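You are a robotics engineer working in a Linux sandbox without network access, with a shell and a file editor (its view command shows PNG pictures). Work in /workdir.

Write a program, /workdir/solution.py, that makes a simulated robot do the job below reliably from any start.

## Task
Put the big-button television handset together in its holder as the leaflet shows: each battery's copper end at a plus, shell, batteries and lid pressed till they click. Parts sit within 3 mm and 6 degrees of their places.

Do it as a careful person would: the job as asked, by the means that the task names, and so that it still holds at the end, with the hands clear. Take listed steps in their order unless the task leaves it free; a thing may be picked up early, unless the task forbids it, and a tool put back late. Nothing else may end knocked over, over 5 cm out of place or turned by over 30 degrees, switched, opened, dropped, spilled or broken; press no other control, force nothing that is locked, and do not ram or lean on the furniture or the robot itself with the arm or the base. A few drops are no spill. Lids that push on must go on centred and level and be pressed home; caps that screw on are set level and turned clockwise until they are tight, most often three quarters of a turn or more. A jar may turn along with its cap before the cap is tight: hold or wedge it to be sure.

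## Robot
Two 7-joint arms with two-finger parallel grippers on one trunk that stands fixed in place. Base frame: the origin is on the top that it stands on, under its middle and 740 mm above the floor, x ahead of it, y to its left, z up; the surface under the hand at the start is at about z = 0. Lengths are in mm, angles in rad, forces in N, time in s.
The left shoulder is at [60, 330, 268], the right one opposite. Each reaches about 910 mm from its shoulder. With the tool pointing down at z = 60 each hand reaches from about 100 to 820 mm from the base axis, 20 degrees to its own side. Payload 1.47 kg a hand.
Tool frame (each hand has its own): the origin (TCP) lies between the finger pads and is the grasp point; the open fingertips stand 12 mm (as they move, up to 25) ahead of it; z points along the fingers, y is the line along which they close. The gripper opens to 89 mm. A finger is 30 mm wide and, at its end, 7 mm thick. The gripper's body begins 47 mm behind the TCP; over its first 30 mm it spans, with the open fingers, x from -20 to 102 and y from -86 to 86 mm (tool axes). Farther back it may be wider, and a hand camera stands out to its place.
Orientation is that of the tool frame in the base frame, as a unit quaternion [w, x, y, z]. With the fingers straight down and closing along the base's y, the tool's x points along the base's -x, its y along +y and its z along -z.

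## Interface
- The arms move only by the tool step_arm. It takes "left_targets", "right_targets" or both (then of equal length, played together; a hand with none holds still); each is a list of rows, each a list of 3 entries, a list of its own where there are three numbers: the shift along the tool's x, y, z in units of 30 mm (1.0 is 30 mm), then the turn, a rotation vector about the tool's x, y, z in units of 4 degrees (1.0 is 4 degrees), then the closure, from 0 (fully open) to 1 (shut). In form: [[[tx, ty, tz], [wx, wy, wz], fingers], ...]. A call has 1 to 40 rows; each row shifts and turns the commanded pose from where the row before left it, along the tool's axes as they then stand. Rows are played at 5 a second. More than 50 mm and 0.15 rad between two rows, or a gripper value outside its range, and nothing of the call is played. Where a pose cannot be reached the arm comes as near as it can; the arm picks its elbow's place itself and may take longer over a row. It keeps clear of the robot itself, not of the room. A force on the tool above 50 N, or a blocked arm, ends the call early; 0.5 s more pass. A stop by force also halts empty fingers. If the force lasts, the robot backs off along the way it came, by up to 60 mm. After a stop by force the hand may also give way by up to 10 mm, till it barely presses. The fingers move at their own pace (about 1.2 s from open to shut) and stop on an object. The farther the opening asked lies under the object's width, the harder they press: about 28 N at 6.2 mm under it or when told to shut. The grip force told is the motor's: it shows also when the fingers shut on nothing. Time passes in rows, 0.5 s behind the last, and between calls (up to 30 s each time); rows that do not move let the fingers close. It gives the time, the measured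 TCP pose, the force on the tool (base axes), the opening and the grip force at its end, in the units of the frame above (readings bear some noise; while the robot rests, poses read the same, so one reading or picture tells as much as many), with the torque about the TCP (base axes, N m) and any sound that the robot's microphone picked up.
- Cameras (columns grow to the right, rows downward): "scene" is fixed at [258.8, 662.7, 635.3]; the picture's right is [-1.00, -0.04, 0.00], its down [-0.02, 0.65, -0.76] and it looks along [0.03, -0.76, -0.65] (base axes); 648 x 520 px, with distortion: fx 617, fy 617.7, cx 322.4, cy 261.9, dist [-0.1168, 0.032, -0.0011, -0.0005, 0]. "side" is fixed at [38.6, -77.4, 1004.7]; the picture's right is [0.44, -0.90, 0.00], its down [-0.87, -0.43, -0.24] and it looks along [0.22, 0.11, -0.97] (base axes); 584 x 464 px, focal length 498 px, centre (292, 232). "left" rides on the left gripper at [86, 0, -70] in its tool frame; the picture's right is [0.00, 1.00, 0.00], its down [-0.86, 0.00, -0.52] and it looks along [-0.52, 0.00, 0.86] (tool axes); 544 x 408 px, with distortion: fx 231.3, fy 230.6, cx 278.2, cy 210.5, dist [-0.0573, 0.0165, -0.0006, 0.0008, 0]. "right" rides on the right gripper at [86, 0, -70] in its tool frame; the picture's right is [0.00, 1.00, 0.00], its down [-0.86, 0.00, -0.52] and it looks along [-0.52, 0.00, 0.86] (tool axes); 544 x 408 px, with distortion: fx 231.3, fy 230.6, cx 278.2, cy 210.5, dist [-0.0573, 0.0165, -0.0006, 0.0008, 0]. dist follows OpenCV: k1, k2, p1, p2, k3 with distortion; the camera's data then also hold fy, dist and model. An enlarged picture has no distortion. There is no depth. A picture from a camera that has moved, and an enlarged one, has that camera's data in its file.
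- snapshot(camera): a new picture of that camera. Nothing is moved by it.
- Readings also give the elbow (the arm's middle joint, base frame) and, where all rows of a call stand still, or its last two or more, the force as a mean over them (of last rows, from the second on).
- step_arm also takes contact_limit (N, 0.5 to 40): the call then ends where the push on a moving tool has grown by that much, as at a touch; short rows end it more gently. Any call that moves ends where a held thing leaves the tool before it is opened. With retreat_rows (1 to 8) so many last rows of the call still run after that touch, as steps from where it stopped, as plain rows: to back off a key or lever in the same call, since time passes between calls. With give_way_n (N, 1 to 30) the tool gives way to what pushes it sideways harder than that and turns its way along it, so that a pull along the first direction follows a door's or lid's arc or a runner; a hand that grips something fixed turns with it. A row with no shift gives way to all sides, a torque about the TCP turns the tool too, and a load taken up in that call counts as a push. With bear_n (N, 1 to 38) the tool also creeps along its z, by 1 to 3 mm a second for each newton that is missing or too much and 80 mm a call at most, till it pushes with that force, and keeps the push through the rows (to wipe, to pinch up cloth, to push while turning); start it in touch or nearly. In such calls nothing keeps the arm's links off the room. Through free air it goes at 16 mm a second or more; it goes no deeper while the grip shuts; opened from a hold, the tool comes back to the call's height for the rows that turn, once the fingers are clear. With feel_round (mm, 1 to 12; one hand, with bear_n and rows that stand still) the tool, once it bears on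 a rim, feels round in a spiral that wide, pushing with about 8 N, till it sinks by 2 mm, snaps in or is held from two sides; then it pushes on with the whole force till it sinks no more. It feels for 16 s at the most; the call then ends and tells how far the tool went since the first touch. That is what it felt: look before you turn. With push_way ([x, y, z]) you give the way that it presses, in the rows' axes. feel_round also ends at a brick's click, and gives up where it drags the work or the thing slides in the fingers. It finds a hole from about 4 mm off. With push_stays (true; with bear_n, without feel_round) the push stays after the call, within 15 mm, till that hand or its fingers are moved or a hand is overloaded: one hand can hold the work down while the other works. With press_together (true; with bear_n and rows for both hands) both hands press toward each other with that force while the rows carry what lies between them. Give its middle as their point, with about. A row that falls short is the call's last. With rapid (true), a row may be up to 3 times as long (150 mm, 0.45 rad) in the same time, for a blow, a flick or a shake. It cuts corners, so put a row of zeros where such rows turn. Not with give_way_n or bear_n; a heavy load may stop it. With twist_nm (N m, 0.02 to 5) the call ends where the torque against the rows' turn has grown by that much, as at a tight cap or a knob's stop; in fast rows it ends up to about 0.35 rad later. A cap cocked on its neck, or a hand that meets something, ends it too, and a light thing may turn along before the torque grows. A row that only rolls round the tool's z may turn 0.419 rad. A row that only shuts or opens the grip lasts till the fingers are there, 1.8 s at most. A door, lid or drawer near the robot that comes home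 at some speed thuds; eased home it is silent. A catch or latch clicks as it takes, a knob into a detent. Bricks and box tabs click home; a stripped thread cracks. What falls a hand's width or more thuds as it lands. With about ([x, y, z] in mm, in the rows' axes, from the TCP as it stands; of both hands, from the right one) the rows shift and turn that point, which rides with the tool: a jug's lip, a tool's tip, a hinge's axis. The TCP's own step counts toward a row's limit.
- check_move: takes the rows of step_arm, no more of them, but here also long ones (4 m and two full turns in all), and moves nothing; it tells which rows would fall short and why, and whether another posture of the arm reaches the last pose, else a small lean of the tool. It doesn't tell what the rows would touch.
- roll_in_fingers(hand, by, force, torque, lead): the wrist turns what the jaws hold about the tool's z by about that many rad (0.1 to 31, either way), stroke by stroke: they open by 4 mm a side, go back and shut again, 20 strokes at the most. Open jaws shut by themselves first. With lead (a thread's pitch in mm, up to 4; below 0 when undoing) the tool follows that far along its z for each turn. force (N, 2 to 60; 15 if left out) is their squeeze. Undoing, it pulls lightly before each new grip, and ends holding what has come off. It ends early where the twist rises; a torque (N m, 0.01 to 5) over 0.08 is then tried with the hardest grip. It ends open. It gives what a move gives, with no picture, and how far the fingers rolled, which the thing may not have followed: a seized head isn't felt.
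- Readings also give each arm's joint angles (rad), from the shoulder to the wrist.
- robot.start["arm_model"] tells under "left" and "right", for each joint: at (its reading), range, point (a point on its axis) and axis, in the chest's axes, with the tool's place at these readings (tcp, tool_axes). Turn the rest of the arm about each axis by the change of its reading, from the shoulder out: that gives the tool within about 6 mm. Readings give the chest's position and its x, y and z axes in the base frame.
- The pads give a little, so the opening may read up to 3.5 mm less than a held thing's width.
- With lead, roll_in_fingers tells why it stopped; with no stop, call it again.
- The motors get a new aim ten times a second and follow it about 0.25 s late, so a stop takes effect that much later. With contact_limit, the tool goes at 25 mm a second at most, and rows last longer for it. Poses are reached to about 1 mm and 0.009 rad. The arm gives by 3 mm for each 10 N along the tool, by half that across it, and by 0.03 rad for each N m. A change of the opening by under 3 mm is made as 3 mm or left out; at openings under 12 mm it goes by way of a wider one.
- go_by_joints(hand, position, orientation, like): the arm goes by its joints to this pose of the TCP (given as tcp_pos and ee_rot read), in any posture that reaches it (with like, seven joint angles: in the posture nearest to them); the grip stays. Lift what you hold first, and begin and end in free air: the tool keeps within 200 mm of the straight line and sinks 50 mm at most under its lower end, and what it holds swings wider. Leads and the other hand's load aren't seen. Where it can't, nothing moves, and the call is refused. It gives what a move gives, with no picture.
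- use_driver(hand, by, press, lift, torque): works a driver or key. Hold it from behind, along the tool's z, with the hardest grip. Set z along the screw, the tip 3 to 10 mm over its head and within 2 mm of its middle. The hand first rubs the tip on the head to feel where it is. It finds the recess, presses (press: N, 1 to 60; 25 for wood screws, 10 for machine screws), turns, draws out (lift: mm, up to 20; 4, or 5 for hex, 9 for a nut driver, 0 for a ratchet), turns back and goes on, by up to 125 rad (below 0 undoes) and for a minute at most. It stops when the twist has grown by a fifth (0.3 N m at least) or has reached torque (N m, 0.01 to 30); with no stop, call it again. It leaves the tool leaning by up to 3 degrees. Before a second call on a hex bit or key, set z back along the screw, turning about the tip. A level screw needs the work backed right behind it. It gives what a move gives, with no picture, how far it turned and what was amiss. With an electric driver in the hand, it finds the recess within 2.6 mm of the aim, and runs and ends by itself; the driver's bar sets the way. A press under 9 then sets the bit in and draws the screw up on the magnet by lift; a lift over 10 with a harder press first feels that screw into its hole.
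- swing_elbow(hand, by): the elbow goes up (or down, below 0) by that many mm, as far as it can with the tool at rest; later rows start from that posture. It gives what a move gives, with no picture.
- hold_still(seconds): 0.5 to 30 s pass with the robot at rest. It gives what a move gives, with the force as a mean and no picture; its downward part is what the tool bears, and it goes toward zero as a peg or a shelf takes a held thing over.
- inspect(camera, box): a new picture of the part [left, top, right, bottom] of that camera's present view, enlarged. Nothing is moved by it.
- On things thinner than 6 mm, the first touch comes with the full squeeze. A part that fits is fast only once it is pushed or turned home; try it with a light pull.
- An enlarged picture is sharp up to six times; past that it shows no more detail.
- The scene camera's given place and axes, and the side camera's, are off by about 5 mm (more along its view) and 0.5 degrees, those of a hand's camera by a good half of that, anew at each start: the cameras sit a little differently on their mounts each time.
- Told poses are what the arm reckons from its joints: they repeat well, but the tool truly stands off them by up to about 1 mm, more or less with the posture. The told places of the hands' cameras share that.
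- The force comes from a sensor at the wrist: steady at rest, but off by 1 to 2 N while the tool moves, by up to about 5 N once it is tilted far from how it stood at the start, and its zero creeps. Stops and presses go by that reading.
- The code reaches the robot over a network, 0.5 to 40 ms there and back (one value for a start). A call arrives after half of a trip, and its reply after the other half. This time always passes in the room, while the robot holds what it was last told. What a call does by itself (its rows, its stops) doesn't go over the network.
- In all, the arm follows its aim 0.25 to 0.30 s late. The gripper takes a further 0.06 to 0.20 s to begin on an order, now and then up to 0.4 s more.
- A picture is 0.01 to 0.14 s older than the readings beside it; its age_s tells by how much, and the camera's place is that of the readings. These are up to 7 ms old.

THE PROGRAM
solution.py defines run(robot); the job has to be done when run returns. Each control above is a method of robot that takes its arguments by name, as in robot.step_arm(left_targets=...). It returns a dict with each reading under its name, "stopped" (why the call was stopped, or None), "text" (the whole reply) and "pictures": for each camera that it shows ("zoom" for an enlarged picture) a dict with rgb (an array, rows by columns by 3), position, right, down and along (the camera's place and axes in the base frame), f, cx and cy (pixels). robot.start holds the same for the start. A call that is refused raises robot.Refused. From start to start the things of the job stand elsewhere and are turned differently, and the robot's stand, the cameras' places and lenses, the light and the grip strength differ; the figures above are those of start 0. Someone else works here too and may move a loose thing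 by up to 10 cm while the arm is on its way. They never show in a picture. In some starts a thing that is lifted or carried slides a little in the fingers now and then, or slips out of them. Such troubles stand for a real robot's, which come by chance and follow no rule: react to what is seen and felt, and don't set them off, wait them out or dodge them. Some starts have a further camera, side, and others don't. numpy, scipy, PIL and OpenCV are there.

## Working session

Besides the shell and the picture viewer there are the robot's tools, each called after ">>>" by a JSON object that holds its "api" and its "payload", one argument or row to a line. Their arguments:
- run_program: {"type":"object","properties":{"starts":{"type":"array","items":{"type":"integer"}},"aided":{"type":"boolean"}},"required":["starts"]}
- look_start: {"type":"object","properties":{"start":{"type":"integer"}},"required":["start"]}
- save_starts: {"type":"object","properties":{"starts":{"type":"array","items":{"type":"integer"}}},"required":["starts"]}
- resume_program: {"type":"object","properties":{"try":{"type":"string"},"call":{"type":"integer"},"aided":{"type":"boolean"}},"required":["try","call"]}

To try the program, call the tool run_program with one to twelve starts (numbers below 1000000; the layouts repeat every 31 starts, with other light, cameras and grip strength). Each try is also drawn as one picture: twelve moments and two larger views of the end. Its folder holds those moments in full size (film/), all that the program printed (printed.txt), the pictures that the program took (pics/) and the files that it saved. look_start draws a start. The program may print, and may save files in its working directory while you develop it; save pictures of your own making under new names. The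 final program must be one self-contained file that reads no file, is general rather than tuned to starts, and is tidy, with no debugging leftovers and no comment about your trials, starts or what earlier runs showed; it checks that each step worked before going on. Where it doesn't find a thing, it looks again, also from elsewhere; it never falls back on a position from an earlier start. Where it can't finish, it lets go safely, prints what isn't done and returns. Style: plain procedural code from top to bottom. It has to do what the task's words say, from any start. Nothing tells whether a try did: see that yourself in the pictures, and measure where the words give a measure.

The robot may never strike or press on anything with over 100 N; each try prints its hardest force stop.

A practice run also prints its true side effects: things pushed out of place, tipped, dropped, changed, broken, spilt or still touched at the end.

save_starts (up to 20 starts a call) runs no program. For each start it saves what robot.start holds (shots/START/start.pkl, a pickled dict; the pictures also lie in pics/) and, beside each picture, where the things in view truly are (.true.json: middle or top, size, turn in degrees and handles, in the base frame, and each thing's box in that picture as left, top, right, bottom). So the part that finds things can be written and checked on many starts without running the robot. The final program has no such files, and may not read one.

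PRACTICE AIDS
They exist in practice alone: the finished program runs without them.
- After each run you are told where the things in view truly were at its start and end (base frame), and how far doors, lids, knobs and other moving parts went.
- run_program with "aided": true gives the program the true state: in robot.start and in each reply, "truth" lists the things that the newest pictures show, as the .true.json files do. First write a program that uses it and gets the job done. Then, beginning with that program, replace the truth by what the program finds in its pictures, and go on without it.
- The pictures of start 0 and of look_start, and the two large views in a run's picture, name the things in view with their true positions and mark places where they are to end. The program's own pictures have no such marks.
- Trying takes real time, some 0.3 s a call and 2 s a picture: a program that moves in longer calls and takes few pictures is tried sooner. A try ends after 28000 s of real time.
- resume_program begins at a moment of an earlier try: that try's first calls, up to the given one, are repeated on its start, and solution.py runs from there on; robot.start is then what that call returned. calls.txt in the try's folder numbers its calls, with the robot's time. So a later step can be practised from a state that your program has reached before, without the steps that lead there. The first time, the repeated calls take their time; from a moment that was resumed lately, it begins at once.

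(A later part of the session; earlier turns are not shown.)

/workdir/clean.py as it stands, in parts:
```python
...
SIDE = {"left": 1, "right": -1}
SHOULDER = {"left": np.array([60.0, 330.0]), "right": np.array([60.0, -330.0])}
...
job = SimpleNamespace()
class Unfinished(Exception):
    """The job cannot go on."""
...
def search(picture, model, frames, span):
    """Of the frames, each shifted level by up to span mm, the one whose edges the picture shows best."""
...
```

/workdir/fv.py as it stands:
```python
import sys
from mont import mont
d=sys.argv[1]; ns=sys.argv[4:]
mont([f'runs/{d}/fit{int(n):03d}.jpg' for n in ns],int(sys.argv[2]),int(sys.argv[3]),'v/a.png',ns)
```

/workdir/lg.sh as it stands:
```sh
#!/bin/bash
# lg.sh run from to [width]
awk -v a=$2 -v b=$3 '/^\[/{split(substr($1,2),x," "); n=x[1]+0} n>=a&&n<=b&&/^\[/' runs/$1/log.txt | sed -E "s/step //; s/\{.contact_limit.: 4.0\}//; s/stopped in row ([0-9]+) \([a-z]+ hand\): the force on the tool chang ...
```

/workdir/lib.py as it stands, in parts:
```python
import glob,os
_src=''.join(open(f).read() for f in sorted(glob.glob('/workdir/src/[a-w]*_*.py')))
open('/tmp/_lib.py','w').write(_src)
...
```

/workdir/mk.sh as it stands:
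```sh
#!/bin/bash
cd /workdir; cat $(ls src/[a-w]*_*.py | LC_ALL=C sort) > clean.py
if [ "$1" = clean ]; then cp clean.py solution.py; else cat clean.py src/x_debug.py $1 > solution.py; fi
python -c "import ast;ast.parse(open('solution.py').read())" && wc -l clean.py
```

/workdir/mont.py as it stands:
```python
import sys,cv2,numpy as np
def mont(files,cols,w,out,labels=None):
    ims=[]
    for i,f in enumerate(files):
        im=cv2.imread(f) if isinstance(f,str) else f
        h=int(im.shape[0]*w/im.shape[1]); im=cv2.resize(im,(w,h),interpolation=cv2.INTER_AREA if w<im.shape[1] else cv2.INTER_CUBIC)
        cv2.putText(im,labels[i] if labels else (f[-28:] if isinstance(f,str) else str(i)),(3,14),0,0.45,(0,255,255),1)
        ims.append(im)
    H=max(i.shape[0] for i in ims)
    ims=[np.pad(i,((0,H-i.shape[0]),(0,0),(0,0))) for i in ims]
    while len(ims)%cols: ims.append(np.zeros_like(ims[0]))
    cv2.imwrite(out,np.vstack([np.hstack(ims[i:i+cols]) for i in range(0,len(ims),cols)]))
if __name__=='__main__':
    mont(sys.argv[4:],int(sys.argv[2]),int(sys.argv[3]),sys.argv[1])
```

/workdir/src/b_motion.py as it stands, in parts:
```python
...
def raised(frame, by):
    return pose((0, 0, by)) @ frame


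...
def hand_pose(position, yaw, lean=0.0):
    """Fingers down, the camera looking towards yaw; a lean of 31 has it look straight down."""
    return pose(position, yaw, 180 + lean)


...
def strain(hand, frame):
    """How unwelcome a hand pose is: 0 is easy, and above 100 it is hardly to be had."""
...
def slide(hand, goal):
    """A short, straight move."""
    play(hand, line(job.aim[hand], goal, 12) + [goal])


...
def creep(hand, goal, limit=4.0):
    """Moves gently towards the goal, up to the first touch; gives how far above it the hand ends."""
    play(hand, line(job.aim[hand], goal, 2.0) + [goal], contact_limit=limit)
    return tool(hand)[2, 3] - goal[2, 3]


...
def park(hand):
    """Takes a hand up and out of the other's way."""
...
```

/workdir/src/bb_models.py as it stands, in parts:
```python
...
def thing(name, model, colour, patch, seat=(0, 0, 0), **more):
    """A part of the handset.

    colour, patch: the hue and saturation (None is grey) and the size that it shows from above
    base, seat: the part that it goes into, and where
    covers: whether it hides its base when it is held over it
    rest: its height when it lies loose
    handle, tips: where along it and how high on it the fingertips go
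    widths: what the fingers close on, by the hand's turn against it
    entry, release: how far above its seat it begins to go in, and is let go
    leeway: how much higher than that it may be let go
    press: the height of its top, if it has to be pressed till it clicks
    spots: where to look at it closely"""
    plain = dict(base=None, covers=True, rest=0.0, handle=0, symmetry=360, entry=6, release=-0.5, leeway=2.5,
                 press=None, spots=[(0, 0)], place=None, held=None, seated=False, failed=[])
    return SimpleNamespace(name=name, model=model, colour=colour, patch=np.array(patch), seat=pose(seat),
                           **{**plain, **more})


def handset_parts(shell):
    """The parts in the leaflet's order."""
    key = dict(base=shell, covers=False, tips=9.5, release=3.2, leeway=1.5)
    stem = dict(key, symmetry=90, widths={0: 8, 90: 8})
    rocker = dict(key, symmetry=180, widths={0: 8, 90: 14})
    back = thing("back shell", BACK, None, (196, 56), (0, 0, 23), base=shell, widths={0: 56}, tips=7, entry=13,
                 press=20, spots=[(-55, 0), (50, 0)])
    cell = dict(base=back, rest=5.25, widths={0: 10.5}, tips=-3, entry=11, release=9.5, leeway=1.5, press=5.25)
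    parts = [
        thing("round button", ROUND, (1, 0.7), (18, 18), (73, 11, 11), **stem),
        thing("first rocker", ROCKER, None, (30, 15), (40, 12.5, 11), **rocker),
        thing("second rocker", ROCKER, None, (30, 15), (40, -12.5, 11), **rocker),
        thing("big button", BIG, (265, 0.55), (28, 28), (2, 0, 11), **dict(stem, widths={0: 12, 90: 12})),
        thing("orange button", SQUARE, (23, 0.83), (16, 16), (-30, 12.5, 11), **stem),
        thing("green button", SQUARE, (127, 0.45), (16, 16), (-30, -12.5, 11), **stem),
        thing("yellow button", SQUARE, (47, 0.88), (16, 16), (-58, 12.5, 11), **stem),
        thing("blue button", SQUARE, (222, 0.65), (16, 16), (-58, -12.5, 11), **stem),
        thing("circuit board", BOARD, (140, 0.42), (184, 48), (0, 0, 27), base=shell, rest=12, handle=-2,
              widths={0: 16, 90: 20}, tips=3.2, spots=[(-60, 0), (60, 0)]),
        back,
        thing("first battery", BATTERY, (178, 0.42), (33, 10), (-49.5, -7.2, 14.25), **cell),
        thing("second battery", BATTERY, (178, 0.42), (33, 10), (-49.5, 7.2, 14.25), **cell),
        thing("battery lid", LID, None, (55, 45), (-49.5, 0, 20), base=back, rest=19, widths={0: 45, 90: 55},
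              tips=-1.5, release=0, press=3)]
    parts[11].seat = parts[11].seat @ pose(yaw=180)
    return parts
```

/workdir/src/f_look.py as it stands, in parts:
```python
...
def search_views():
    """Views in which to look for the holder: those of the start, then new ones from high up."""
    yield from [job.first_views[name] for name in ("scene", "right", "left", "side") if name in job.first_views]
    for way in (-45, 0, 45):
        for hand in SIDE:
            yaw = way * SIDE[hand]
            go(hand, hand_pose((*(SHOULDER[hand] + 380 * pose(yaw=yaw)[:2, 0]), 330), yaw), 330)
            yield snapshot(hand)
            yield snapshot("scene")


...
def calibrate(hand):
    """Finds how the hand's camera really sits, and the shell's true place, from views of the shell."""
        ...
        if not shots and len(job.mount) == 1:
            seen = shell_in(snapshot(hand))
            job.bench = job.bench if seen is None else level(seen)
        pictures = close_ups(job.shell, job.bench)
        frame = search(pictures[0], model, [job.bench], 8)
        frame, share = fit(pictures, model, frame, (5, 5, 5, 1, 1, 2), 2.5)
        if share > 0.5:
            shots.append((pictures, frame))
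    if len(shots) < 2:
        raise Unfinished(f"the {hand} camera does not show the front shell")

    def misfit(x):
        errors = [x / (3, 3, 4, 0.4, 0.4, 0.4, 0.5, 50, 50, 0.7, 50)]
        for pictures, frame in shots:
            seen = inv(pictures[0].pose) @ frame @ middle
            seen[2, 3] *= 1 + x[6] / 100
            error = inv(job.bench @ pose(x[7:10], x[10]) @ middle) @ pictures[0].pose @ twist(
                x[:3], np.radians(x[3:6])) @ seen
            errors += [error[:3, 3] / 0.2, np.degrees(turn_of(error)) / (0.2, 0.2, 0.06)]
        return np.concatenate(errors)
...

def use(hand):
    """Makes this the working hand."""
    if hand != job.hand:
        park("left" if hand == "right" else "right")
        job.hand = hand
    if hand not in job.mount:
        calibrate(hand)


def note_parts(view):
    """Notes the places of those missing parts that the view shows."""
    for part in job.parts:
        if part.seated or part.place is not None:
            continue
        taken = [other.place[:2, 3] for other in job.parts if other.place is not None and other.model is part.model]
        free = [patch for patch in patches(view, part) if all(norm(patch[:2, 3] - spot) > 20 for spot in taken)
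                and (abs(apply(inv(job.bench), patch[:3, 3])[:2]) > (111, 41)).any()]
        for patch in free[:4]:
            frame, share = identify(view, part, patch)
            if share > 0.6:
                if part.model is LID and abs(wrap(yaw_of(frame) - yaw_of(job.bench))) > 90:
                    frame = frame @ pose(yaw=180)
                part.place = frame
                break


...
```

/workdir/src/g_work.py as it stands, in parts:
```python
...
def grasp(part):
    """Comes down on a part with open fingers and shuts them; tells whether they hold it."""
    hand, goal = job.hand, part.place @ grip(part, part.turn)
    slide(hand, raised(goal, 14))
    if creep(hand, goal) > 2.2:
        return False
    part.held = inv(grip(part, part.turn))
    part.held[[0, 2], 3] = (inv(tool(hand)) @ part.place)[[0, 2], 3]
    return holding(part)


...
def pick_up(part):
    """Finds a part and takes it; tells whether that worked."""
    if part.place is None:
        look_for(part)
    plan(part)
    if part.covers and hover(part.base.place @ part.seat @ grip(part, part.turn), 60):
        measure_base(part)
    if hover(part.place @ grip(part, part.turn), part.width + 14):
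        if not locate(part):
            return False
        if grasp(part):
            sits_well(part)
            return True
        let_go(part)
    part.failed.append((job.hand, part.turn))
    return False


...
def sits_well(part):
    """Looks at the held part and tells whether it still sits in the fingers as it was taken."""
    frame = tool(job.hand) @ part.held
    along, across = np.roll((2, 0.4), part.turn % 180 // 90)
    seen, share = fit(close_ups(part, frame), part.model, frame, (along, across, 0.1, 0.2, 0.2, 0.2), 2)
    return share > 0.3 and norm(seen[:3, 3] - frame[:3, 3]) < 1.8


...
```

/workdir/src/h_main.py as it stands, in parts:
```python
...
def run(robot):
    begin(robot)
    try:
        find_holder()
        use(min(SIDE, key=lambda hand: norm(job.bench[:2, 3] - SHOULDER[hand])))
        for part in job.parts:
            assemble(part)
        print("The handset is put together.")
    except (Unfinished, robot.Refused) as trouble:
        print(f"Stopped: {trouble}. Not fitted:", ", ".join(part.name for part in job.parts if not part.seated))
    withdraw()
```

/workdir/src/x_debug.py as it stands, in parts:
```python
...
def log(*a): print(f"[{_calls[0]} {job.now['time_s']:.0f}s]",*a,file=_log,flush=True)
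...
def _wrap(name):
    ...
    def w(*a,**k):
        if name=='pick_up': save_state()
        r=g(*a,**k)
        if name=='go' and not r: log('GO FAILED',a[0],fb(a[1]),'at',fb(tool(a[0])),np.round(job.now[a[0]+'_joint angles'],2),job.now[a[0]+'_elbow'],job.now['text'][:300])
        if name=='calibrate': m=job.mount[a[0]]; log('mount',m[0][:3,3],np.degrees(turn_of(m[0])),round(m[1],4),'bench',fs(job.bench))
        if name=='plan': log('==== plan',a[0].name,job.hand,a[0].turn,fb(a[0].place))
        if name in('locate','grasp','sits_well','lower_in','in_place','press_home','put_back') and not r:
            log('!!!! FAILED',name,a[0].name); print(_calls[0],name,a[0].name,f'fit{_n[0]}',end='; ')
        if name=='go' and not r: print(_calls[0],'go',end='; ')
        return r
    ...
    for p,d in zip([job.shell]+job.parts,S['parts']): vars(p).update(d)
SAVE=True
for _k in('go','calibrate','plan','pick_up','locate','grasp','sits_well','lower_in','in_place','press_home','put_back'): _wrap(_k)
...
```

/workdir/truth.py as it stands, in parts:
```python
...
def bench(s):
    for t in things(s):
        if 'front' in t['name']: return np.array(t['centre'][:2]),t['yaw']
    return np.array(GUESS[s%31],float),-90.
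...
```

>>> {"api": "run_program", "payload": {
  "starts": [1,3,5,8]
}}

```text
start 1: the program ran to its end; ended at 398 s after 294 calls; force stops 0; side effects: none; picture: runs/012_start1/film.png
truly, at the start (base frame, mm): round button middle [410.0, 248.0, 8.0], turned -117.0 degrees; rocker button middle [245.0, 257.0, 8.0], turned -148.0 degrees; rocker button middle [300.0, 311.0, 8.0], turned 121.0 degrees; big round button middle [244.0, 161.0, 8.0], turned -111.0 degrees; square button middle [464.0, 381.0, 8.0], turned 116.0 degrees; square button middle [359.0, 202.0, 8.0], turned -145.0 degrees; square button middle [472.0, 194.0, 8.0], turned 67.0 degrees; square button middle [423.0, 163.0, 8.0], turned -39.0 degrees; circuit board middle [452.0, 35.0, 17.0], turned -90.0 degrees; handset back shell middle [127.0, 144.0, 10.0], turned -77.0 degrees; copper-ended battery middle [311.0, -144.0, 13.0], turned -106.0 degrees; copper-ended battery middle [266.0, -57.0, 5.0], turned 157.0 degrees; battery lid middle [416.0, -174.0, 18.0], turned -106.0 degrees; handset leaflet middle [610.0, 55.0, 133.0], turned -90.0 degrees; router middle [574.0, -238.0, 80.0], turned -90.0 degrees; handset front shell middle [355.0, 60.0, 24.0], turned -90.0 degrees
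truly, at the end (base frame, mm): round button middle [366.0, -14.0, 19.0], turned 178.0 degrees; rocker button middle [368.0, 19.0, 19.0], turned 90.0 degrees; rocker button middle [342.0, 20.0, 19.0], turned 90.0 degrees; big round button middle [355.0, 57.0, 19.0], turned -92.0 degrees; square button middle [368.0, 89.0, 19.0], turned 90.0 degrees; square button middle [343.0, 89.0, 19.0], turned 180.0 degrees; square button middle [368.0, 117.0, 19.0], turned 90.0 degrees; square button middle [343.0, 117.0, 19.0], turned -90.0 degrees; circuit board middle [355.0, 59.0, 32.0], turned -90.0 degrees; handset back shell middle [355.0, 60.0, 33.0], turned -90.0 degrees; copper-ended battery middle [310.0, -144.0, 13.0], turned -106.0 degrees; copper-ended battery middle [348.0, 109.0, 37.0], turned -90.0 degrees; battery lid middle [416.0, -173.0, 18.0], turned -106.0 degrees
132 sits_well green button fit50; 253 grasp second battery fit84; 262 grasp second battery fit87; 273 grasp second battery fit90; 282 grasp second battery fit93; 291 grasp second battery fit96; Stopped: the second battery would not go in. Not fitted: second battery, battery lid

start 3: the program ran to its end; ended at 321 s after 283 calls; force stops 0; side effects: none; picture: runs/012_start3/film.png
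truly, at the start (base frame, mm): round button middle [452.0, 143.0, 8.0], turned -138.0 degrees; rocker button middle [200.0, 164.0, 8.0], turned 74.0 degrees; rocker button middle [272.0, 175.0, 8.0], turned -100.0 degrees; big round button middle [316.0, 148.0, 8.0], turned -75.0 degrees; square button middle [443.0, 186.0, 8.0], turned -13.0 degrees; square button middle [221.0, 81.0, 8.0], turned 86.0 degrees; square button middle [374.0, 238.0, 8.0], turned -139.0 degrees; square button middle [273.0, 118.0, 8.0], turned -111.0 degrees; circuit board middle [469.0, -42.0, 17.0], turned -89.0 degrees; handset back shell middle [152.0, -64.0, 10.0], turned -110.0 degrees; copper-ended battery middle [281.0, -273.0, 12.0], turned 105.0 degrees; copper-ended battery middle [376.0, -307.0, 5.0], turned 151.0 degrees; battery lid middle [390.0, -206.0, 18.0], turned -78.0 degrees; handset front shell middle [355.0, -40.0, 24.0], turned -90.0 degrees; battery rest middle [341.0, -216.0, 9.0], turned -78.0 degrees; handset leaflet middle [618.0, 5.0, 133.0], turned -93.0 degrees
truly, at the end (base frame, mm): round button middle [366.0, -112.0, 19.0], turned 179.0 degrees; rocker button middle [367.0, -79.0, 19.0], turned 90.0 degrees; rocker button middle [342.0, -79.0, 19.0], turned -90.0 degrees; big round button middle [355.0, -41.0, 19.0], turned -90.0 degrees; square button middle [367.0, -10.0, 19.0], turned 0.0 degrees; square button middle [342.0, -10.0, 19.0], turned 90.0 degrees; square button middle [367.0, 18.0, 19.0], turned 180.0 degrees; square button middle [342.0, 18.0, 19.0], turned -90.0 degrees; circuit board middle [354.0, -40.0, 32.0], turned -90.0 degrees; handset back shell middle [355.0, -39.0, 33.0], turned -90.0 degrees; copper-ended battery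 middle [362.0, 10.0, 37.0], turned 90.0 degrees; copper-ended battery middle [348.0, 10.0, 37.0], turned -90.0 degrees; battery lid middle [355.0, 10.0, 44.0], turned -90.0 degrees; network plug middle [410.0, -523.0, 7.0], turned -90.0 degrees; video lead middle [294.0, -405.0, 3.0]
The handset is put together.

start 5: the program ran to its end; ended at 340 s after 268 calls; force stops 0; side effects: none; picture: runs/012_start5/film.png
truly, at the start (base frame, mm): round button middle [469.0, 128.0, 8.0], turned 22.0 degrees; rocker button middle [301.0, 256.0, 8.0], turned -100.0 degrees; rocker button middle [412.0, 170.0, 8.0], turned -113.0 degrees; big round button middle [326.0, 131.0, 8.0], turned -78.0 degrees; square button middle [526.0, 174.0, 8.0], turned 92.0 degrees; square button middle [281.0, 123.0, 8.0], turned 178.0 degrees; square button middle [368.0, 245.0, 8.0], turned 16.0 degrees; square button middle [402.0, 120.0, 8.0], turned 109.0 degrees; circuit board middle [458.0, -19.0, 17.0], turned -91.0 degrees; handset back shell middle [158.0, 20.0, 10.0], turned 82.0 degrees; copper-ended battery middle [230.0, -254.0, 13.0], turned -88.0 degrees; copper-ended battery middle [297.0, -264.0, 13.0], turned -82.0 degrees; battery lid middle [361.0, -256.0, 18.0], turned -82.0 degrees; handset leaflet middle [609.0, -66.0, 133.0], turned -88.0 degrees; handset front shell middle [355.0, -40.0, 24.0], turned -90.0 degrees; router middle [574.0, -338.0, 80.0], turned -90.0 degrees
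truly, at the end (base frame, mm): round button middle [367.0, -113.0, 19.0], turned 0.0 degrees; rocker button middle [368.0, -79.0, 19.0], turned -90.0 degrees; rocker button middle [343.0, -79.0, 19.0], turned -90.0 degrees; big round button middle [356.0, -41.0, 19.0], turned -94.0 degrees; square button middle [368.0, -10.0, 19.0], turned 90.0 degrees; square button middle [343.0, -10.0, 19.0], turned 179.0 degrees; square button middle [368.0, 18.0, 19.0], turned 0.0 degrees; square button middle [343.0, 18.0, 19.0], turned 90.0 degrees; circuit board middle [356.0, -39.0, 32.0], turned -90.0 degrees; handset back shell middle [356.0, -40.0, 33.0], turned -90.0 degrees; copper-ended battery middle [232.0, -253.0, 13.0], turned -88.0 degrees; copper-ended battery middle [300.0, -264.0, 13.0], turned -83.0 degrees; battery lid middle [364.0, -256.0, 18.0], turned -83.0 degrees; network plug middle [410.0, -523.0, 7.0], turned -90.0 degrees; video lead middle [293.0, -405.0, 3.0]
228 grasp first battery fit80; 238 grasp first battery fit83; 247 grasp first battery fit86; 256 grasp first battery fit89; 265 grasp first battery fit92; Stopped: the first battery would not go in. Not fitted: first battery, second battery, battery lid

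start 8: the program ran to its end; ended at 324 s after 264 calls; force stops 0; side effects: none; picture: runs/012_start8/film.png
truly, at the start (base frame, mm): round button middle [477.0, 231.0, 8.0], turned -91.0 degrees; rocker button middle [221.0, 202.0, 8.0], turned -123.0 degrees; rocker button middle [265.0, 279.0, 8.0], turned -64.0 degrees; big round button middle [242.0, 142.0, 8.0], turned -58.0 degrees; square button middle [426.0, 262.0, 8.0], turned -82.0 degrees; square button middle [284.0, 66.0, 8.0], turned -39.0 degrees; square button middle [397.0, 219.0, 8.0], turned -52.0 degrees; square button middle [318.0, 229.0, 8.0], turned 37.0 degrees; circuit board middle [445.0, 47.0, 17.0], turned -91.0 degrees; handset back shell middle [139.0, 91.0, 10.0], turned -93.0 degrees; copper-ended battery middle [257.0, -49.0, 5.0], turned 151.0 degrees; copper-ended battery middle [363.0, -165.0, 13.0], turned -83.0 degrees; battery lid middle [428.0, -157.0, 18.0], turned -83.0 degrees; handset leaflet middle [607.0, 95.0, 133.0], turned -91.0 degrees; ribbed rest middle [445.0, 47.0, 6.0], turned -91.0 degrees; handset front shell middle [355.0, 60.0, 24.0], turned -90.0 degrees
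truly, at the end (base frame, mm): round button middle [367.0, -13.0, 19.0], turned -90.0 degrees; rocker button middle [368.0, 20.0, 19.0], turned -90.0 degrees; rocker button middle [343.0, 20.0, 19.0], turned -90.0 degrees; big round button middle [355.0, 58.0, 19.0], turned -91.0 degrees; square button middle [368.0, 90.0, 19.0], turned -90.0 degrees; square button middle [343.0, 89.0, 19.0], turned 0.0 degrees; square button middle [368.0, 118.0, 19.0], turned -90.0 degrees; square button middle [343.0, 118.0, 19.0], turned 0.0 degrees; circuit board middle [355.0, 60.0, 32.0], turned -90.0 degrees; handset back shell middle [356.0, 59.0, 33.0], turned -90.0 degrees; copper-ended battery middle [349.0, 108.0, 37.0], turned -90.0 degrees; copper-ended battery middle [365.0, -165.0, 13.0], turned -83.0 degrees; battery lid middle [429.0, -157.0, 18.0], turned -83.0 degrees
239 grasp second battery fit82; 248 grasp second battery fit85; 251 go; Stopped: the right camera does not show the front shell. Not fitted: second battery, battery lid
```

```bash
cd /workdir && ./lg.sh 012_start1 248 255 130; ./lg.sh 012_start5 225 229 130; ./lg.sh 012_start5 235 239 130; ./lg.sh 012_start8 236 264 330 | grep -v "slide\|set_op"; ./lg.sh 012_start1 128 136 140
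```

```text
[248 299s] fit#82 measure_base BACK 0.99 (2.58,0.82,23.34 y-0.16 t0.5,-0.0) d (0.58,0.23,0.12 y0.11 t-0.0,0.0)
[249 306s] l go/hover 28 (208.27,-41.31,65.05 y163.64 t0.8,0.0) F [0.5 0.1 0. ] o 24.2 
[250 306s] fit#83 locate BATTERY 0.88 (204.93,-43.92,13.51 y-15.92 t1.1,0.0) d (4.05,0.22,6.42 y0.60 t0.3,0.0)
[250 306s] fit#84 locate BATTERY 0.86 (204.59,-43.83,13.20 y-15.94 t0.0,0.0) d (-0.35,-0.01,0.00 y-0.02 t0.0,0.0)
[251 307s] l slide/grasp 3 (204.27,-43.41,49.65 y164.21 t0.4,0.0) F [ 0.3 0.3 -0.1] o 24.2 
[252 310s] l creep/grasp 9 (204.77,-43.21,35.25 y164.21 t-0.1,0.1) F [ 0.6 0.2 -0.1] o 24.2 
[253 311s] l set_opening/holding/gras 1 (204.87,-43.11,35.35 y164.05 t0.0,0.2) F [ 0.3 0.2 -0.2] o 19.1 
[253 311s] !!!! FAILED grasp second battery
[254 312s] l set_opening/let_go/pick_ 1 (204.77,-43.11,35.25 y164.05 t0.0,0.2) F [ 0.6 0.2 -0.2] o 26.9 
[255 313s] l slide/lift/let_go 4 (204.57,-43.61,65.85 y164.05 t0.0,0.2) F [ 0.4 0.5 -0.5] o 26.9 
[255 313s] ==== plan second battery left 0 (204.59,-43.83,13.20 y-15.94 t0.0,0.0)
[225 258s] fit#79 locate BATTERY 0.88 (223.13,-58.15,12.91 y7.45 t0.7,0.0) d (1.89,-0.28,6.31 y-0.62 t-0.3,0.0)
[225 258s] fit#80 locate BATTERY 0.83 (223.21,-58.15,13.21 y7.45 t0.0,-0.0) d (0.09,-0.00,-0.00 y0.00 t0.0,-0.0)
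[226 259s] l slide/grasp 3 (222.72,-58.06,50.36 y-172.12 t0.0,-0.3) F [-0.1 -0.2 0.1] o 24.0 
[227 262s] l creep/grasp 9 (222.82,-57.26,35.66 y-172.45 t0.2,0.0) F [ 0.2 -0.6 0.3] o 24.0 
[228 263s] l set_opening/holding/gras 1 (223.22,-58.16,35.66 y-172.45 t0.2,0.0) F [-0.3 -0.4 0.2] o 19.2 
[228 263s] !!!! FAILED grasp first battery
[229 264s] l set_opening/let_go/pick_ 1 (223.22,-58.16,35.56 y-172.45 t0.2,0.0) F [ 0.2 -0.4 0.1] o 26.9 
[235 277s] fit#82 locate BATTERY 0.80 (224.41,-57.96,12.64 y7.45 t-1.3,0.0) d (0.34,0.14,-0.57 y-0.00 t-1.3,0.0)
[235 277s] fit#83 locate BATTERY 0.71 (223.88,-58.02,13.20 y7.48 t-0.0,0.0) d (-0.53,0.01,-0.01 y0.03 t-0.0,0.0)
[236 278s] r slide/grasp 3 (223.72,-58.06,49.36 y7.39 t0.2,0.0) F [-0.8 -0.1 -0.1] o 24.3 
[237 280s] r creep/grasp 8 (223.52,-57.86,35.66 y7.39 t0.2,0.1) F [-0.9 0.3 0.1] o 24.3 
[238 282s] r set_opening/holding/gras 1 (223.52,-57.86,35.66 y7.39 t0.2,0.0) F [-0.8 0.3 0.2] o 19.2 
[238 282s] !!!! FAILED grasp first battery
[239 283s] r set_opening/let_go/pick_ 1 (223.52,-57.86,35.66 y7.39 t0.2,0.0) F [-0.8 0.6 0.2] o 26.9 
[236 277s] fit#81 locate BATTERY 0.89 (224.37,8.38,13.36 y6.82 t0.9,-0.0) d (2.79,0.52,7.12 y0.67 t0.1,-0.0)
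[236 277s] fit#82 locate BATTERY 0.88 (224.15,8.36,13.26 y6.83 t0.0,0.0) d (-0.23,0.00,0.00 y0.01 t0.0,0.0)
[238 281s] l creep/grasp 9 (224.50,8.30,35.41 y-173.09 t0.2,-0.1) F [-0.4 0.2 0.3] o 24.1 
[239 282s] !!!! FAILED grasp second battery
[241 284s] ==== plan second battery left 0 (224.15,8.36,13.26 y6.83 t0.0,0.0)
[242 287s] l go/hover 9 (-49.10,8.74,95.21 y179.69 t-0.1,-0.1) F [-0.7 -0.2 0.2] o 59.7 
[243 287s] fit#83 measure_base BACK 0.93 (0.85,0.84,23.17 y-0.16 t0.2,-0.0) d (-0.14,0.34,-0.03 y-0.02 t-0.0,-0.0)
[244 293s] l go/hover 25 (224.10,8.60,70.71 y6.66 t0.0,-0.2) F [-0.4 0. 0.3] o 24.9 
[245 293s] fit#84 locate BATTERY 0.80 (224.19,8.94,12.75 y6.71 t-1.3,-0.0) d (0.01,-0.30,-0.52 y-0.11 t-1.3,-0.0)
[245 293s] fit#85 locate BATTERY 0.72 (223.69,8.89,13.25 y6.72 t-0.0,-0.0) d (-0.50,0.01,-0.01 y0.00 t-0.0,-0.0)
[247 297s] l creep/grasp 9 (223.50,9.30,34.61 y6.66 t0.1,-0.2) F [-0.7 0.1 0.1] o 24.9 
[248 298s] !!!! FAILED grasp second battery
[251 307s] l go/park 28 (-627.66,-203.17,297.01 y-164.62 t0.1,-0.2) F [-0.3 0.2 0.4] o 26.7 
[251 307s] GO FAILED left (-627.25,-199.41,300.01 y-164.99 t-0.0,0.0) at (-627.66,-203.17,297.01 y-164.62 t0.1,-0.2) [-2.51 1.53 2.33 2.07 -1.1 2.19 -1.57] [-152.9, 532.1, 316.0] time_s: 306.6
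[252 311s] r go/calibrate 18 (-3.40,9.05,195.21 y103.11 t0.2,-0.1) F [-0.2 -0.1 -0.1] o 88.7 
[254 311s] fit#86 calibrate shell 0.21 (8.73,-0.57,0.98 y-0.10 t-0.1,-0.7) d (0.73,-0.57,0.98 y-0.10 t-0.1,-0.7)
[255 314s] r go/calibrate 10 (34.91,-34.14,86.61 y42.83 t0.0,0.1) F [-0.2 0.2 0.3] o 88.7 
[257 314s] fit#87 calibrate shell 0.20 (8.11,-0.79,0.16 y-0.10 t-0.3,0.6) d (0.11,0.21,0.16 y-0.10 t-0.3,0.6)
[258 318s] r go/calibrate 16 (44.60,13.56,94.41 y-57.00 t0.3,-0.0) F [-0.3 0.1 0.4] o 88.7 
[260 318s] fit#88 calibrate shell 0.24 (7.81,3.90,2.13 y-0.23 t-0.5,-0.1) d (0.81,1.90,2.13 y-0.23 t-0.5,-0.1)
[261 320s] r go/calibrate 9 (36.41,-67.44,154.21 y-7.21 t0.2,0.3) F [-0.2 0. 0.1] o 88.7 
[263 320s] fit#89 calibrate shell 0.30 (-11.86,-1.49,3.76 y-0.28 t0.5,-0.1) d (-3.86,-1.49,3.76 y-0.28 t0.5,-0.1)
[264 324s] r go/park 18 (747.14,-198.60,299.51 y-14.94 t0.2,-0.0) F [-0.2 -0.5 0.3] o 88.7 
[128 159s] fit#49 locate SQUARE 0.91 (-140.61,3.91,0.12 y124.73 t0.0,-0.0) d (-0.29,0.31,0.12 y-0.11 t0.0,-0.0)
[129 160s] l slide/grasp 3 (-140.55,4.20,49.05 y124.56 t-0.1,-0.1) F [-0.1 0.1 0.1] o 21.4 
[130 162s] l creep/grasp 9 (-140.65,3.80,34.05 y124.56 t-0.1,-0.1) F [-0.1 0.2 0. ] o 21.4 
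[131 164s] l set_opening/holding/gras 1 (-140.75,3.80,33.95 y125.17 t-0.1,-0.1) F [ 0. 0.2 -0.1] o 7.4 
[132 164s] fit#50 sits_well SQUARE 0.27 (-141.48,4.43,0.03 y125.17 t0.1,-0.2) d (0.87,0.32,0.00 y-0.00 t-0.0,-0.0)
[132 164s] !!!! FAILED sits_well green button
[133 166s] l go/put_in 9 (-28.08,-12.20,55.25 y90.24 t-0.0,-0.0) F [-0.3 0.1 0. ] o 7.4 
[134 166s] fit#51 sits_well SQUARE 0.54 (-28.14,-11.85,21.32 y90.24 t-0.0,-0.0) d (0.32,0.06,0.00 y0.00 t-0.0,-0.0)
[135 166s] fit#52 measure_base shell 0.75 (1.98,-0.60,0.06 y-0.06 t-0.0,0.0) d (0.48,-0.48,0.11 y-0.09 t-0.0,0.0)
[136 167s] l slide/lower_in 2 (-27.88,-13.10,52.65 y90.24 t-0.0,-0.0) F [-0.3 0.2 0.1] o 7.4 
```

```bash
cd /workdir && rm -f v/a.png; python fv.py 012_start1 3 544 50 51 84; for s in 1 3 5 8; do grep -E "fit#[0-9]+ sits_well" runs/012_start$s/log.txt | awk '{printf "%s%s %s| ", substr($5,1,3),$6,$11}'; echo; done; grep -h "feel_round" runs/012*/log.txt | wc -l;  grep -hE "in_place" runs/012*/log.txt | grep fit# | awk '{print $5,$6}' | sort | awk '{a[$1]=a[$1]" "$2} END{for(k in a)print k,a[k]}'
```

```text
ROU0.59 (-0.19,-0.12,0.00| ROU0.72 (-0.32,-0.04,-0.00| ROC0.62 (-0.05,0.18,0.00| ROC0.70 (-0.50,0.44,-0.01| ROC0.44 (0.89,-0.18,-0.01| ROC0.59 (1.29,-0.33,-0.02| BIG0.31 (-0.16,0.33,-0.00| BIG0.68 (-0.48,-0.02,-0.01| SQU0.71 (0.24,-0.15,0.00| SQU0.81 (0.25,-0.24,0.00| SQU0.27 (0.87,0.32,0.00| SQU0.54 (0.32,0.06,0.00| SQU0.86 (0.54,-0.04,0.01| SQU0.92 (0.78,-0.10,0.01| SQU0.41 (-0.07,0.97,0.00| SQU0.83 (-0.06,0.79,0.00| BOA0.95 (0.16,0.03,0.01| BOA0.78 (0.34,-0.04,-0.04| BAC0.82 (-0.12,-0.35,0.01| BAC0.85 (-0.17,0.02,-0.03| BAT0.42 (-0.31,0.63,0.00| BAT0.53 (-0.30,-0.18,0.00| 
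ROU0.69 (-0.17,-0.20,-0.01| ROU0.63 (-0.06,-0.11,-0.00| ROC0.67 (0.18,0.43,-0.00| ROC0.66 (-0.13,-0.46,-0.00| ROC0.68 (-0.06,0.21,-0.00| ROC0.71 (-0.08,0.40,-0.00| BIG0.74 (-0.35,0.05,0.00| BIG0.88 (-0.58,0.22,0.00| SQU0.68 (0.04,-0.02,-0.00| SQU0.77 (-0.04,0.13,-0.00| SQU0.53 (-0.39,0.21,-0.00| SQU0.59 (-0.65,-0.05,-0.00| SQU0.91 (0.62,0.09,-0.00| SQU0.80 (0.29,-0.14,0.00| SQU0.62 (0.29,-0.12,-0.00| SQU0.76 (0.57,0.13,-0.00| BOA0.83 (-0.01,0.26,-0.01| BOA0.84 (-0.11,0.43,-0.03| BAC0.86 (0.21,0.48,0.02| BAC0.95 (0.32,0.16,0.01| BAT0.46 (0.55,0.11,-0.01| BAT0.44 (0.49,0.05,-0.01| BAT0.50 (-0.11,-0.05,-0.00| BAT0.50 (-0.10,-0.30,0.01| LID0.80 (-0.33,-0.03,-0.02| LID0.80 (-0.24,0.24,-0.00| 
ROU0.58 (0.67,1.61,0.00| ROU0.60 (0.48,1.32,0.00| ROC0.53 (0.03,0.39,-0.00| ROC0.41 (-0.27,-0.20,0.00| ROC0.55 (0.19,0.53,-0.00| ROC0.56 (0.45,0.09,-0.01| BIG0.48 (0.31,0.20,-0.00| BIG0.65 (-0.04,0.19,-0.01| SQU0.60 (-0.13,0.47,-0.00| SQU0.85 (0.41,0.29,-0.00| SQU0.48 (0.06,0.08,-0.01| SQU0.66 (-0.08,0.17,-0.01| SQU0.79 (-0.04,0.06,-0.00| SQU0.70 (0.17,0.01,-0.00| SQU0.50 (0.16,-0.29,-0.00| SQU0.62 (0.02,-0.28,-0.00| BOA0.93 (-0.81,-0.11,-0.03| BOA0.84 (-0.79,0.01,-0.12| BAC0.96 (-0.04,-0.18,-0.03| BAC0.93 (-1.26,0.02,-0.04| 
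ROU0.44 (0.08,0.05,-0.00| ROU0.79 (-0.04,-0.14,-0.01| ROC0.65 (-0.30,0.08,-0.01| ROC0.75 (0.29,-0.12,-0.00| ROC0.61 (0.01,-0.30,0.00| ROC0.56 (-1.51,-0.11,-0.02| BIG0.51 (-0.11,0.29,-0.00| BIG0.80 (0.07,0.23,-0.01| SQU0.82 (0.24,-0.20,-0.00| SQU0.84 (-0.14,-0.11,-0.00| SQU0.42 (-0.19,-0.92,0.00| SQU0.69 (-0.12,-0.37,0.00| SQU0.79 (0.41,-0.07,-0.00| SQU0.84 (0.19,-0.10,-0.00| SQU0.46 (0.19,0.20,-0.00| SQU0.71 (0.16,0.43,-0.00| BOA0.91 (0.14,0.25,0.00| BOA0.89 (-0.01,-0.00,0.01| BAC0.84 (0.14,0.08,-0.02| BAC0.79 (0.10,0.00,-0.01| BAT0.39 (-0.17,-0.43,-0.00| BAT0.53 (-0.69,-0.12,0.00| 
13
ROUND  0.90 0.90 0.91 0.92
LID  0.65 0.69
BATTERY  0.65 0.69 0.73 0.74 0.75 0.77 0.77 0.79
BIG  0.82 0.89 0.93 0.94
BOARD  0.87 0.92 0.93 0.99
BACK  0.73 0.87 0.89 0.90 0.98 0.99 0.99 1.00
SQUARE  0.87 0.89 0.90 0.90 0.91 0.92 0.92 0.92 0.93 0.93 0.94 0.94 0.95 0.95 0.96 0.97
ROCKER  0.79 0.80 0.82 0.87 0.87 0.88 0.90 0.93
```

View /workdir/v/a.png

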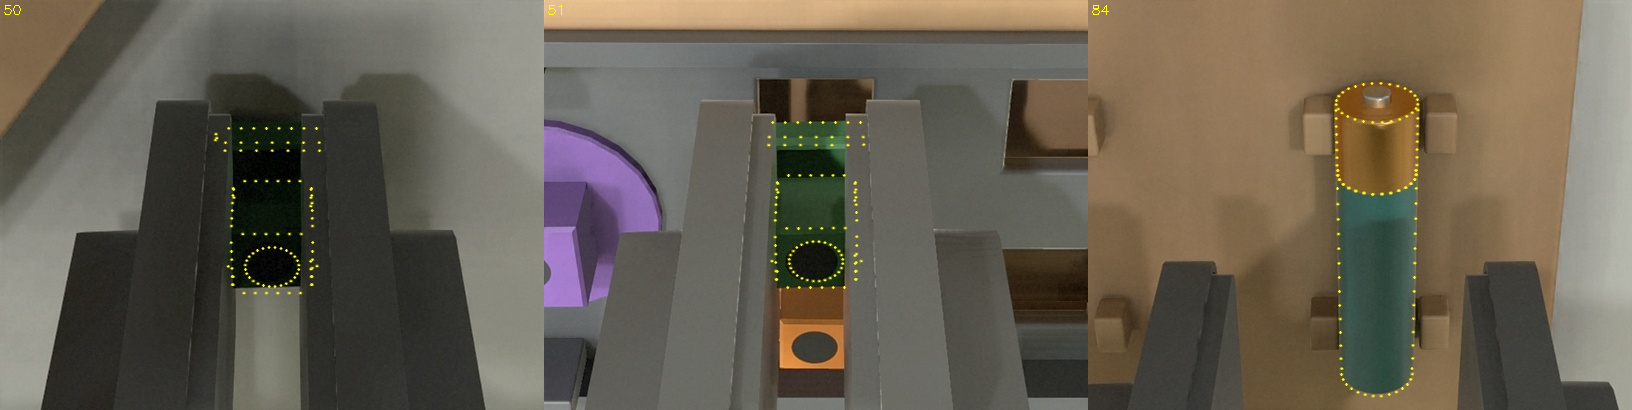

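```bash
cd /workdir && cat > ins.py <<'E'
import sys,re
for run in sys.argv[1:]:
    out=[];cur=None
    for l in open(f'runs/{run}/log.txt'):
        if '==== plan' in l:
            m=re.search(r'plan (.*) (left|right) (\d+)',l); cur=[m[1].split()[0][:4]+m[2][0]+m[3]]; out.append(cur)
        elif cur is None: continue
        elif 'feel_round' in l: cur.append('FEEL'+('' if 'it sank' in l else '?'))
        elif 'fit#' in l and 'sits_well' in l:
            m=re.search(r'sits_well \w+ ([\d.]+).* d \(([-\d.]+),([-\d.]+)',l); cur.append(f'h{float(m[2]):.1f},{float(m[3]):.1f}')
        elif 'fit#' in l and 'measure_base' in l:
            m=re.search(r'measure_base \w+ ([\d.]+).* d \(([-\d.]+),([-\d.]+)',l); cur.append(f'b{m[1][1:]}')
        elif 'fit#' in l and 'in_place' in l:
            m=re.search(r'in_place \w+ ([\d.]+).* d \(([-\d.]+),([-\d.]+),([-\d.]+) y([-\d.]+)',l); cur.append(f'p{float(m[2]):.1f},{float(m[3]):.1f},{float(m[5]):.0f}d')
        elif 'snap' in l: cur.append('snap'+(re.search(r"bear_n': (\d+)",l) or [0,''])[1])
    print(run,' | '.join(' '.join(c) for c in out))
E
python ins.py 012_start1 012_start3 012_start5 012_start8 | cut -c1-900; grep -n "round button" runs/012_start5/log.txt | head -2; ./lg.sh 012_start5 36 52 140
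```

```text
012_start1 rounl270 h-0.2,-0.1 h-0.3,-0.0 b.68 FEEL p0.1,0.8,-0d | firsr0 h-0.1,0.2 h-0.5,0.4 b.79 p-0.4,1.3,0d | secor180 h0.9,-0.2 h1.3,-0.3 b.79 FEEL p-0.5,0.7,-0d | bigr90 h-0.2,0.3 h-0.5,-0.0 b.74 p-0.4,0.3,-0d | oranl0 h0.2,-0.1 h0.2,-0.2 b.78 FEEL p-0.2,-0.7,-1d | greel0 h0.9,0.3 h0.3,0.1 b.75 p0.6,-0.4,0d | yelll0 h0.5,-0.0 h0.8,-0.1 b.83 p0.2,-0.2,-0d | bluel90 h-0.1,1.0 h-0.1,0.8 b.76 p0.0,0.2,1d | circl180 b.84 h0.2,0.0 h0.3,-0.0 FEEL p-2.0,-0.2,-0d | backl180 b.42 h-0.1,-0.3 h-0.2,0.0 p-0.5,0.2,-0d snap22 p0.9,0.6,-0d | firsl180 b.79 h-0.3,0.6 h-0.3,-0.2 p-0.2,0.4,1d snap12 p-0.1,0.2,0d | secol180 b.99 | secol0 b.81 | secor0 b.73 | secor180 b.96 | secor180 b.96
012_start3 rounr180 h-0.2,-0.2 h-0.1,-0.1 b.82 FEEL p-0.7,-0.8,-0d | firsr90 h0.2,0.4 h-0.1,-0.5 b.88 p0.0,-0.4,-0d | secor270 h-0.1,0.2 h-0.1,0.4 b.80 p0.3,0.2,-0d | bigr180 h-0.3,0.1 h-0.6,0.2 b.74 p-0.3,0.2,0d | oranr270 h0.0,-0.0 h-0.0,0.1 b.87 p-0.2,-0.1,0d | greer180 h-0.4,0.2 h-0.7,-0.1 b.76 FEEL p1.5,-1.0,1d | yellr270 h0.6,0.1 h0.3,-0.1 b.76 FEEL p1.5,-1.5,-0d | bluer0 h0.3,-0.1 h0.6,0.1 b.76 FEEL p0.5,-1.7,0d | circr0 b.90 h-0.0,0.3 h-0.1,0.4 p0.3,0.4,0d | backr0 b.46 h0.2,0.5 h0.3,0.2 FEEL p0.0,-1.1,0d snap22 p-0.3,-0.5,0d | firsr0 b.97 h0.6,0.1 h0.5,0.1 p-0.8,-0.2,-0d snap12 p-0.5,0.1,-0d | secor180 b.98 h-0.1,-0.1 h-0.1,-0.3 p-0.4,-0.2,-0d snap12 p-1.1,0.1,0d | battr0 b.98 h-0.3,-0.0 h-0.2,0.2 p1.3,0.1,1d snap p1.3,0.2,-0d
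012_start5 rounr90 h0.7,1.6 h0.5,1.3 b.68 FEEL p-0.0,0.8,1d | firsr180 h0.0,0.4 h-0.3,-0.2 b.57 p-0.2,-0.0,-0d | secor180 h0.2,0.5 h0.5,0.1 b.78 p-0.7,0.7,0d | bigr180 h0.3,0.2 h-0.0,0.2 b.66 p-0.3,0.0,-1d | oranl270 h-0.1,0.5 h0.4,0.3 b.82 p0.0,-0.1,-0d | greel270 h0.1,0.1 h-0.1,0.2 b.74 p0.6,-0.4,-0d | yelll270 h-0.0,0.1 h0.2,0.0 b.88 p0.8,0.3,-0d | bluel270 h0.2,-0.3 h0.0,-0.3 b.81 p-0.2,-0.2,-0d | circl90 b.88 h-0.8,-0.1 h-0.8,0.0 p0.1,0.6,0d | backl0 b.49 h-0.0,-0.2 h-1.3,0.0 p-0.2,-0.3,-0d snap22 p0.1,-0.1,0d | firsl180 b.92 | firsr0 b.94 | firsr180 b.90 | firsr0 b.99 | firsr180 b.91
012_start8 rounl0 h0.1,0.1 h-0.0,-0.1 b.66 FEEL p0.5,1.0,1d | firsl0 h-0.3,0.1 h0.3,-0.1 b.73 p0.4,0.8,0d | secol0 h0.0,-0.3 h-1.5,-0.1 b.62 p0.0,-0.5,0d | bigl0 h-0.1,0.3 h0.1,0.2 b.53 p-0.6,0.5,0d | oranl0 h0.2,-0.2 h-0.1,-0.1 b.62 p0.5,-0.3,-0d | greel270 h-0.2,-0.9 h-0.1,-0.4 b.65 p0.1,0.2,0d | yelll90 h0.4,-0.1 h0.2,-0.1 b.82 p0.9,0.4,0d | bluel90 h0.2,0.2 h0.2,0.4 b.88 FEEL p-1.7,0.1,-0d | circl180 b.89 h0.1,0.2 h-0.0,-0.0 p-0.7,-0.4,0d | backl180 b.53 h0.1,0.1 h0.1,0.0 FEEL? p-0.7,0.7,-1d snap22 p0.8,1.2,-0d | firsl180 b.91 h-0.2,-0.4 h-0.7,-0.1 p-0.6,-0.4,0d snap12 p-0.1,0.1,0d | secol180 b.99 | secol0 b.93
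31:[36 24s] ==== plan round button right 90 (-168.86,114.31,0.08 y-68.37 t-0.0,0.0)
[36 24s] fit#22 identify BOARD 0.96 (-21.79,103.31,11.50 y-0.66 t-0.0,-0.0) d (-0.20,-0.17,-0.53 y0.08 t-0.0,-0.0)
[36 24s] ==== plan round button right 90 (-168.86,114.31,0.08 y-68.37 t-0.0,0.0)
[37 29s] r go/hover 18 (-169.20,113.97,69.33 y21.82 t-0.2,-0.0) F [0. 0. 0.3] o 21.6 
[38 29s] fit#23 locate ROUND 0.85 (-168.65,113.59,0.10 y-68.05 t-0.0,-0.0) d (-0.07,0.25,0.02 y3.33 t-0.0,-0.0)
[39 31s] r slide/grasp 3 (-169.09,113.17,48.13 y21.82 t-0.2,-0.0) F [-0.4 0.4 0. ] o 21.6 
[40 33s] r creep/grasp 8 (-168.79,113.27,34.43 y21.82 t-0.2,-0.0) F [-0.1 0.5 0.2] o 21.6 
[41 34s] r set_opening/holding/gras 1 (-169.09,113.27,34.73 y22.07 t0.2,0.0) F [-0.2 0. 0.1] o 8.0 
[42 34s] fit#24 sits_well ROUND 0.58 (-167.30,113.30,0.39 y-67.94 t-0.1,-0.2) d (0.67,1.61,0.00 y-0.01 t-0.0,-0.0)
[43 37s] r go/put_in 10 (73.51,11.41,55.83 y0.14 t0.2,0.0) F [-0.4 0.5 0.1] o 8.0 
[44 37s] fit#25 sits_well ROUND 0.60 (74.89,10.93,21.49 y-89.88 t-0.0,-0.2) d (0.48,1.32,0.00 y-0.01 t-0.0,0.0)
[45 37s] fit#26 measure_base shell 0.68 (-0.15,-0.00,-0.25 y0.13 t-0.0,0.0) d (-0.15,-0.00,-0.25 y0.13 t-0.0,0.0)
[46 38s] r slide/lower_in 2 (72.31,10.81,52.33 y0.14 t0.2,0.0) F [-0.1 0.3 0.1] o 8.0 
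[47 40s] r creep/lower_in 4 (72.41,11.51,49.93 y0.14 t0.2,0.0) F [-0.3 0.2 0.4] o 7.7 TOUCH 4
[48 48s] r bear/lower_in 5 (72.91,10.01,44.33 y0.70 t0.8,1.1) F [-0.2 0.8 0.8] o 7.7 {'bear_n': 6, 'feel_round': 3} stopped in row 5 (right 
[49 50s] r set_opening/let_go/put_i 1 (73.01,9.91,44.33 y0.62 t0.8,1.0) F [-0.3 0.1 0. ] o 15.7 
[50 51s] r slide/lift/let_go 4 (72.81,10.21,74.23 y0.70 t0.8,1.1) F [-0.1 0.3 0.2] o 15.7 
[51 52s] r go/hover 4 (72.61,11.21,80.33 y0.14 t0.2,-0.3) F [-0.2 0.2 0.1] o 31.7 
[52 52s] fit#27 in_place ROUND 0.92 (73.58,11.21,10.78 y-88.99 t-0.0,0.0) d (-0.04,0.76,0.03 y0.88 t-0.0,0.0)
[52 52s] ==== plan first rocker right 180 (-295.81,-53.62,0.06 y169.89 t0.0,0.0)
```

```bash
cd /workdir && cat > ed.py <<'E'
def sub(f,a,b,n=1):
    f='/workdir/src/'+f+'.py'; s=open(f).read(); assert a in s,(f,a); open(f,'w').write(s.replace(a,b) if n==0 else s.replace(a,b,n))
def cut(f,a,b,new):
    f='/workdir/src/'+f+'.py'; s=open(f).read(); i=s.index(a); j=s.index(b,i+1) if b else len(s); open(f,'w').write(s[:i]+new+s[j:])
E
python - <<'E'
from ed import *
sub('f_look','''    if len(shots) < 2:
        raise Unfinished(f"the {hand} camera does not show the front shell")
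''','''    if len(shots) < 2:
        del job.mount[hand]
        return
''')
cut('f_look','def use(hand)','def note_parts','''def use(hand):
    """Makes this the working hand."""
    if hand != job.hand:
        park("left" if hand == "right" else "right")
        job.hand = hand


def calibrate_hands():
    """Calibrates the camera of each hand that reaches the holder, the nearer one last."""
    for hand in sorted(SIDE, key=lambda hand: -norm(job.bench[:2, 3] - SHOULDER[hand])):
        if min(strain(hand, job.bench @ hand_pose((0, 0, 100), yaw)) for yaw in range(0, 360, 90)) < 10:
            use(hand)
            calibrate(hand)
    if not job.mount:
        raise Unfinished("no hand's camera shows the front shell")
    if job.hand not in job.mount:
        use(*job.mount)


''')
sub('h_main','use(min(SIDE, key=lambda hand: norm(job.bench[:2, 3] - SHOULDER[hand])))','calibrate_hands()')
sub('g_work','            for hand in SIDE:','            for hand in job.mount:')
sub('g_work','''            sits_well(part)
''','')
sub('g_work','''    slide(hand, raised(goal, 14))
    if creep(hand, goal) > 2.2:''','''    job.closure[hand] = 1 - (part.width + part.play) / 89
    slide(hand, raised(goal, 14))
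    if creep(hand, raised(goal, 0.7 * min(len(part.failed), 2))) > 2.2:''')
sub('g_work','part.width + 14):','part.width + 20):')
sub('bb_models','handle=0, symmetry','handle=0, play=14, symmetry')
sub('bb_models','''    widths: what the fingers close on, by the hand's turn against it
''','''    widths, play: what the fingers close on, by the hand's turn against it, and how much wider they come down
''')
sub('bb_models','''cell = dict(base=back, rest=5.25, widths={0: 10.5}, tips=-3, entry=11, release=9.5, leeway=1.5, press=5.25)''',
'''cell = dict(base=back, rest=5.25, widths={0: 10.5}, play=6, tips=-3, entry=11, release=9.5, leeway=1.5,
                press=5.25)''')
sub('x_debug',"if name=='calibrate':","if name=='calibrate' and a[0] in job.mount:")
sub('x_debug',"SAVE=True","SAVE=False")
E
./mk.sh
```

```text
943 clean.py
```

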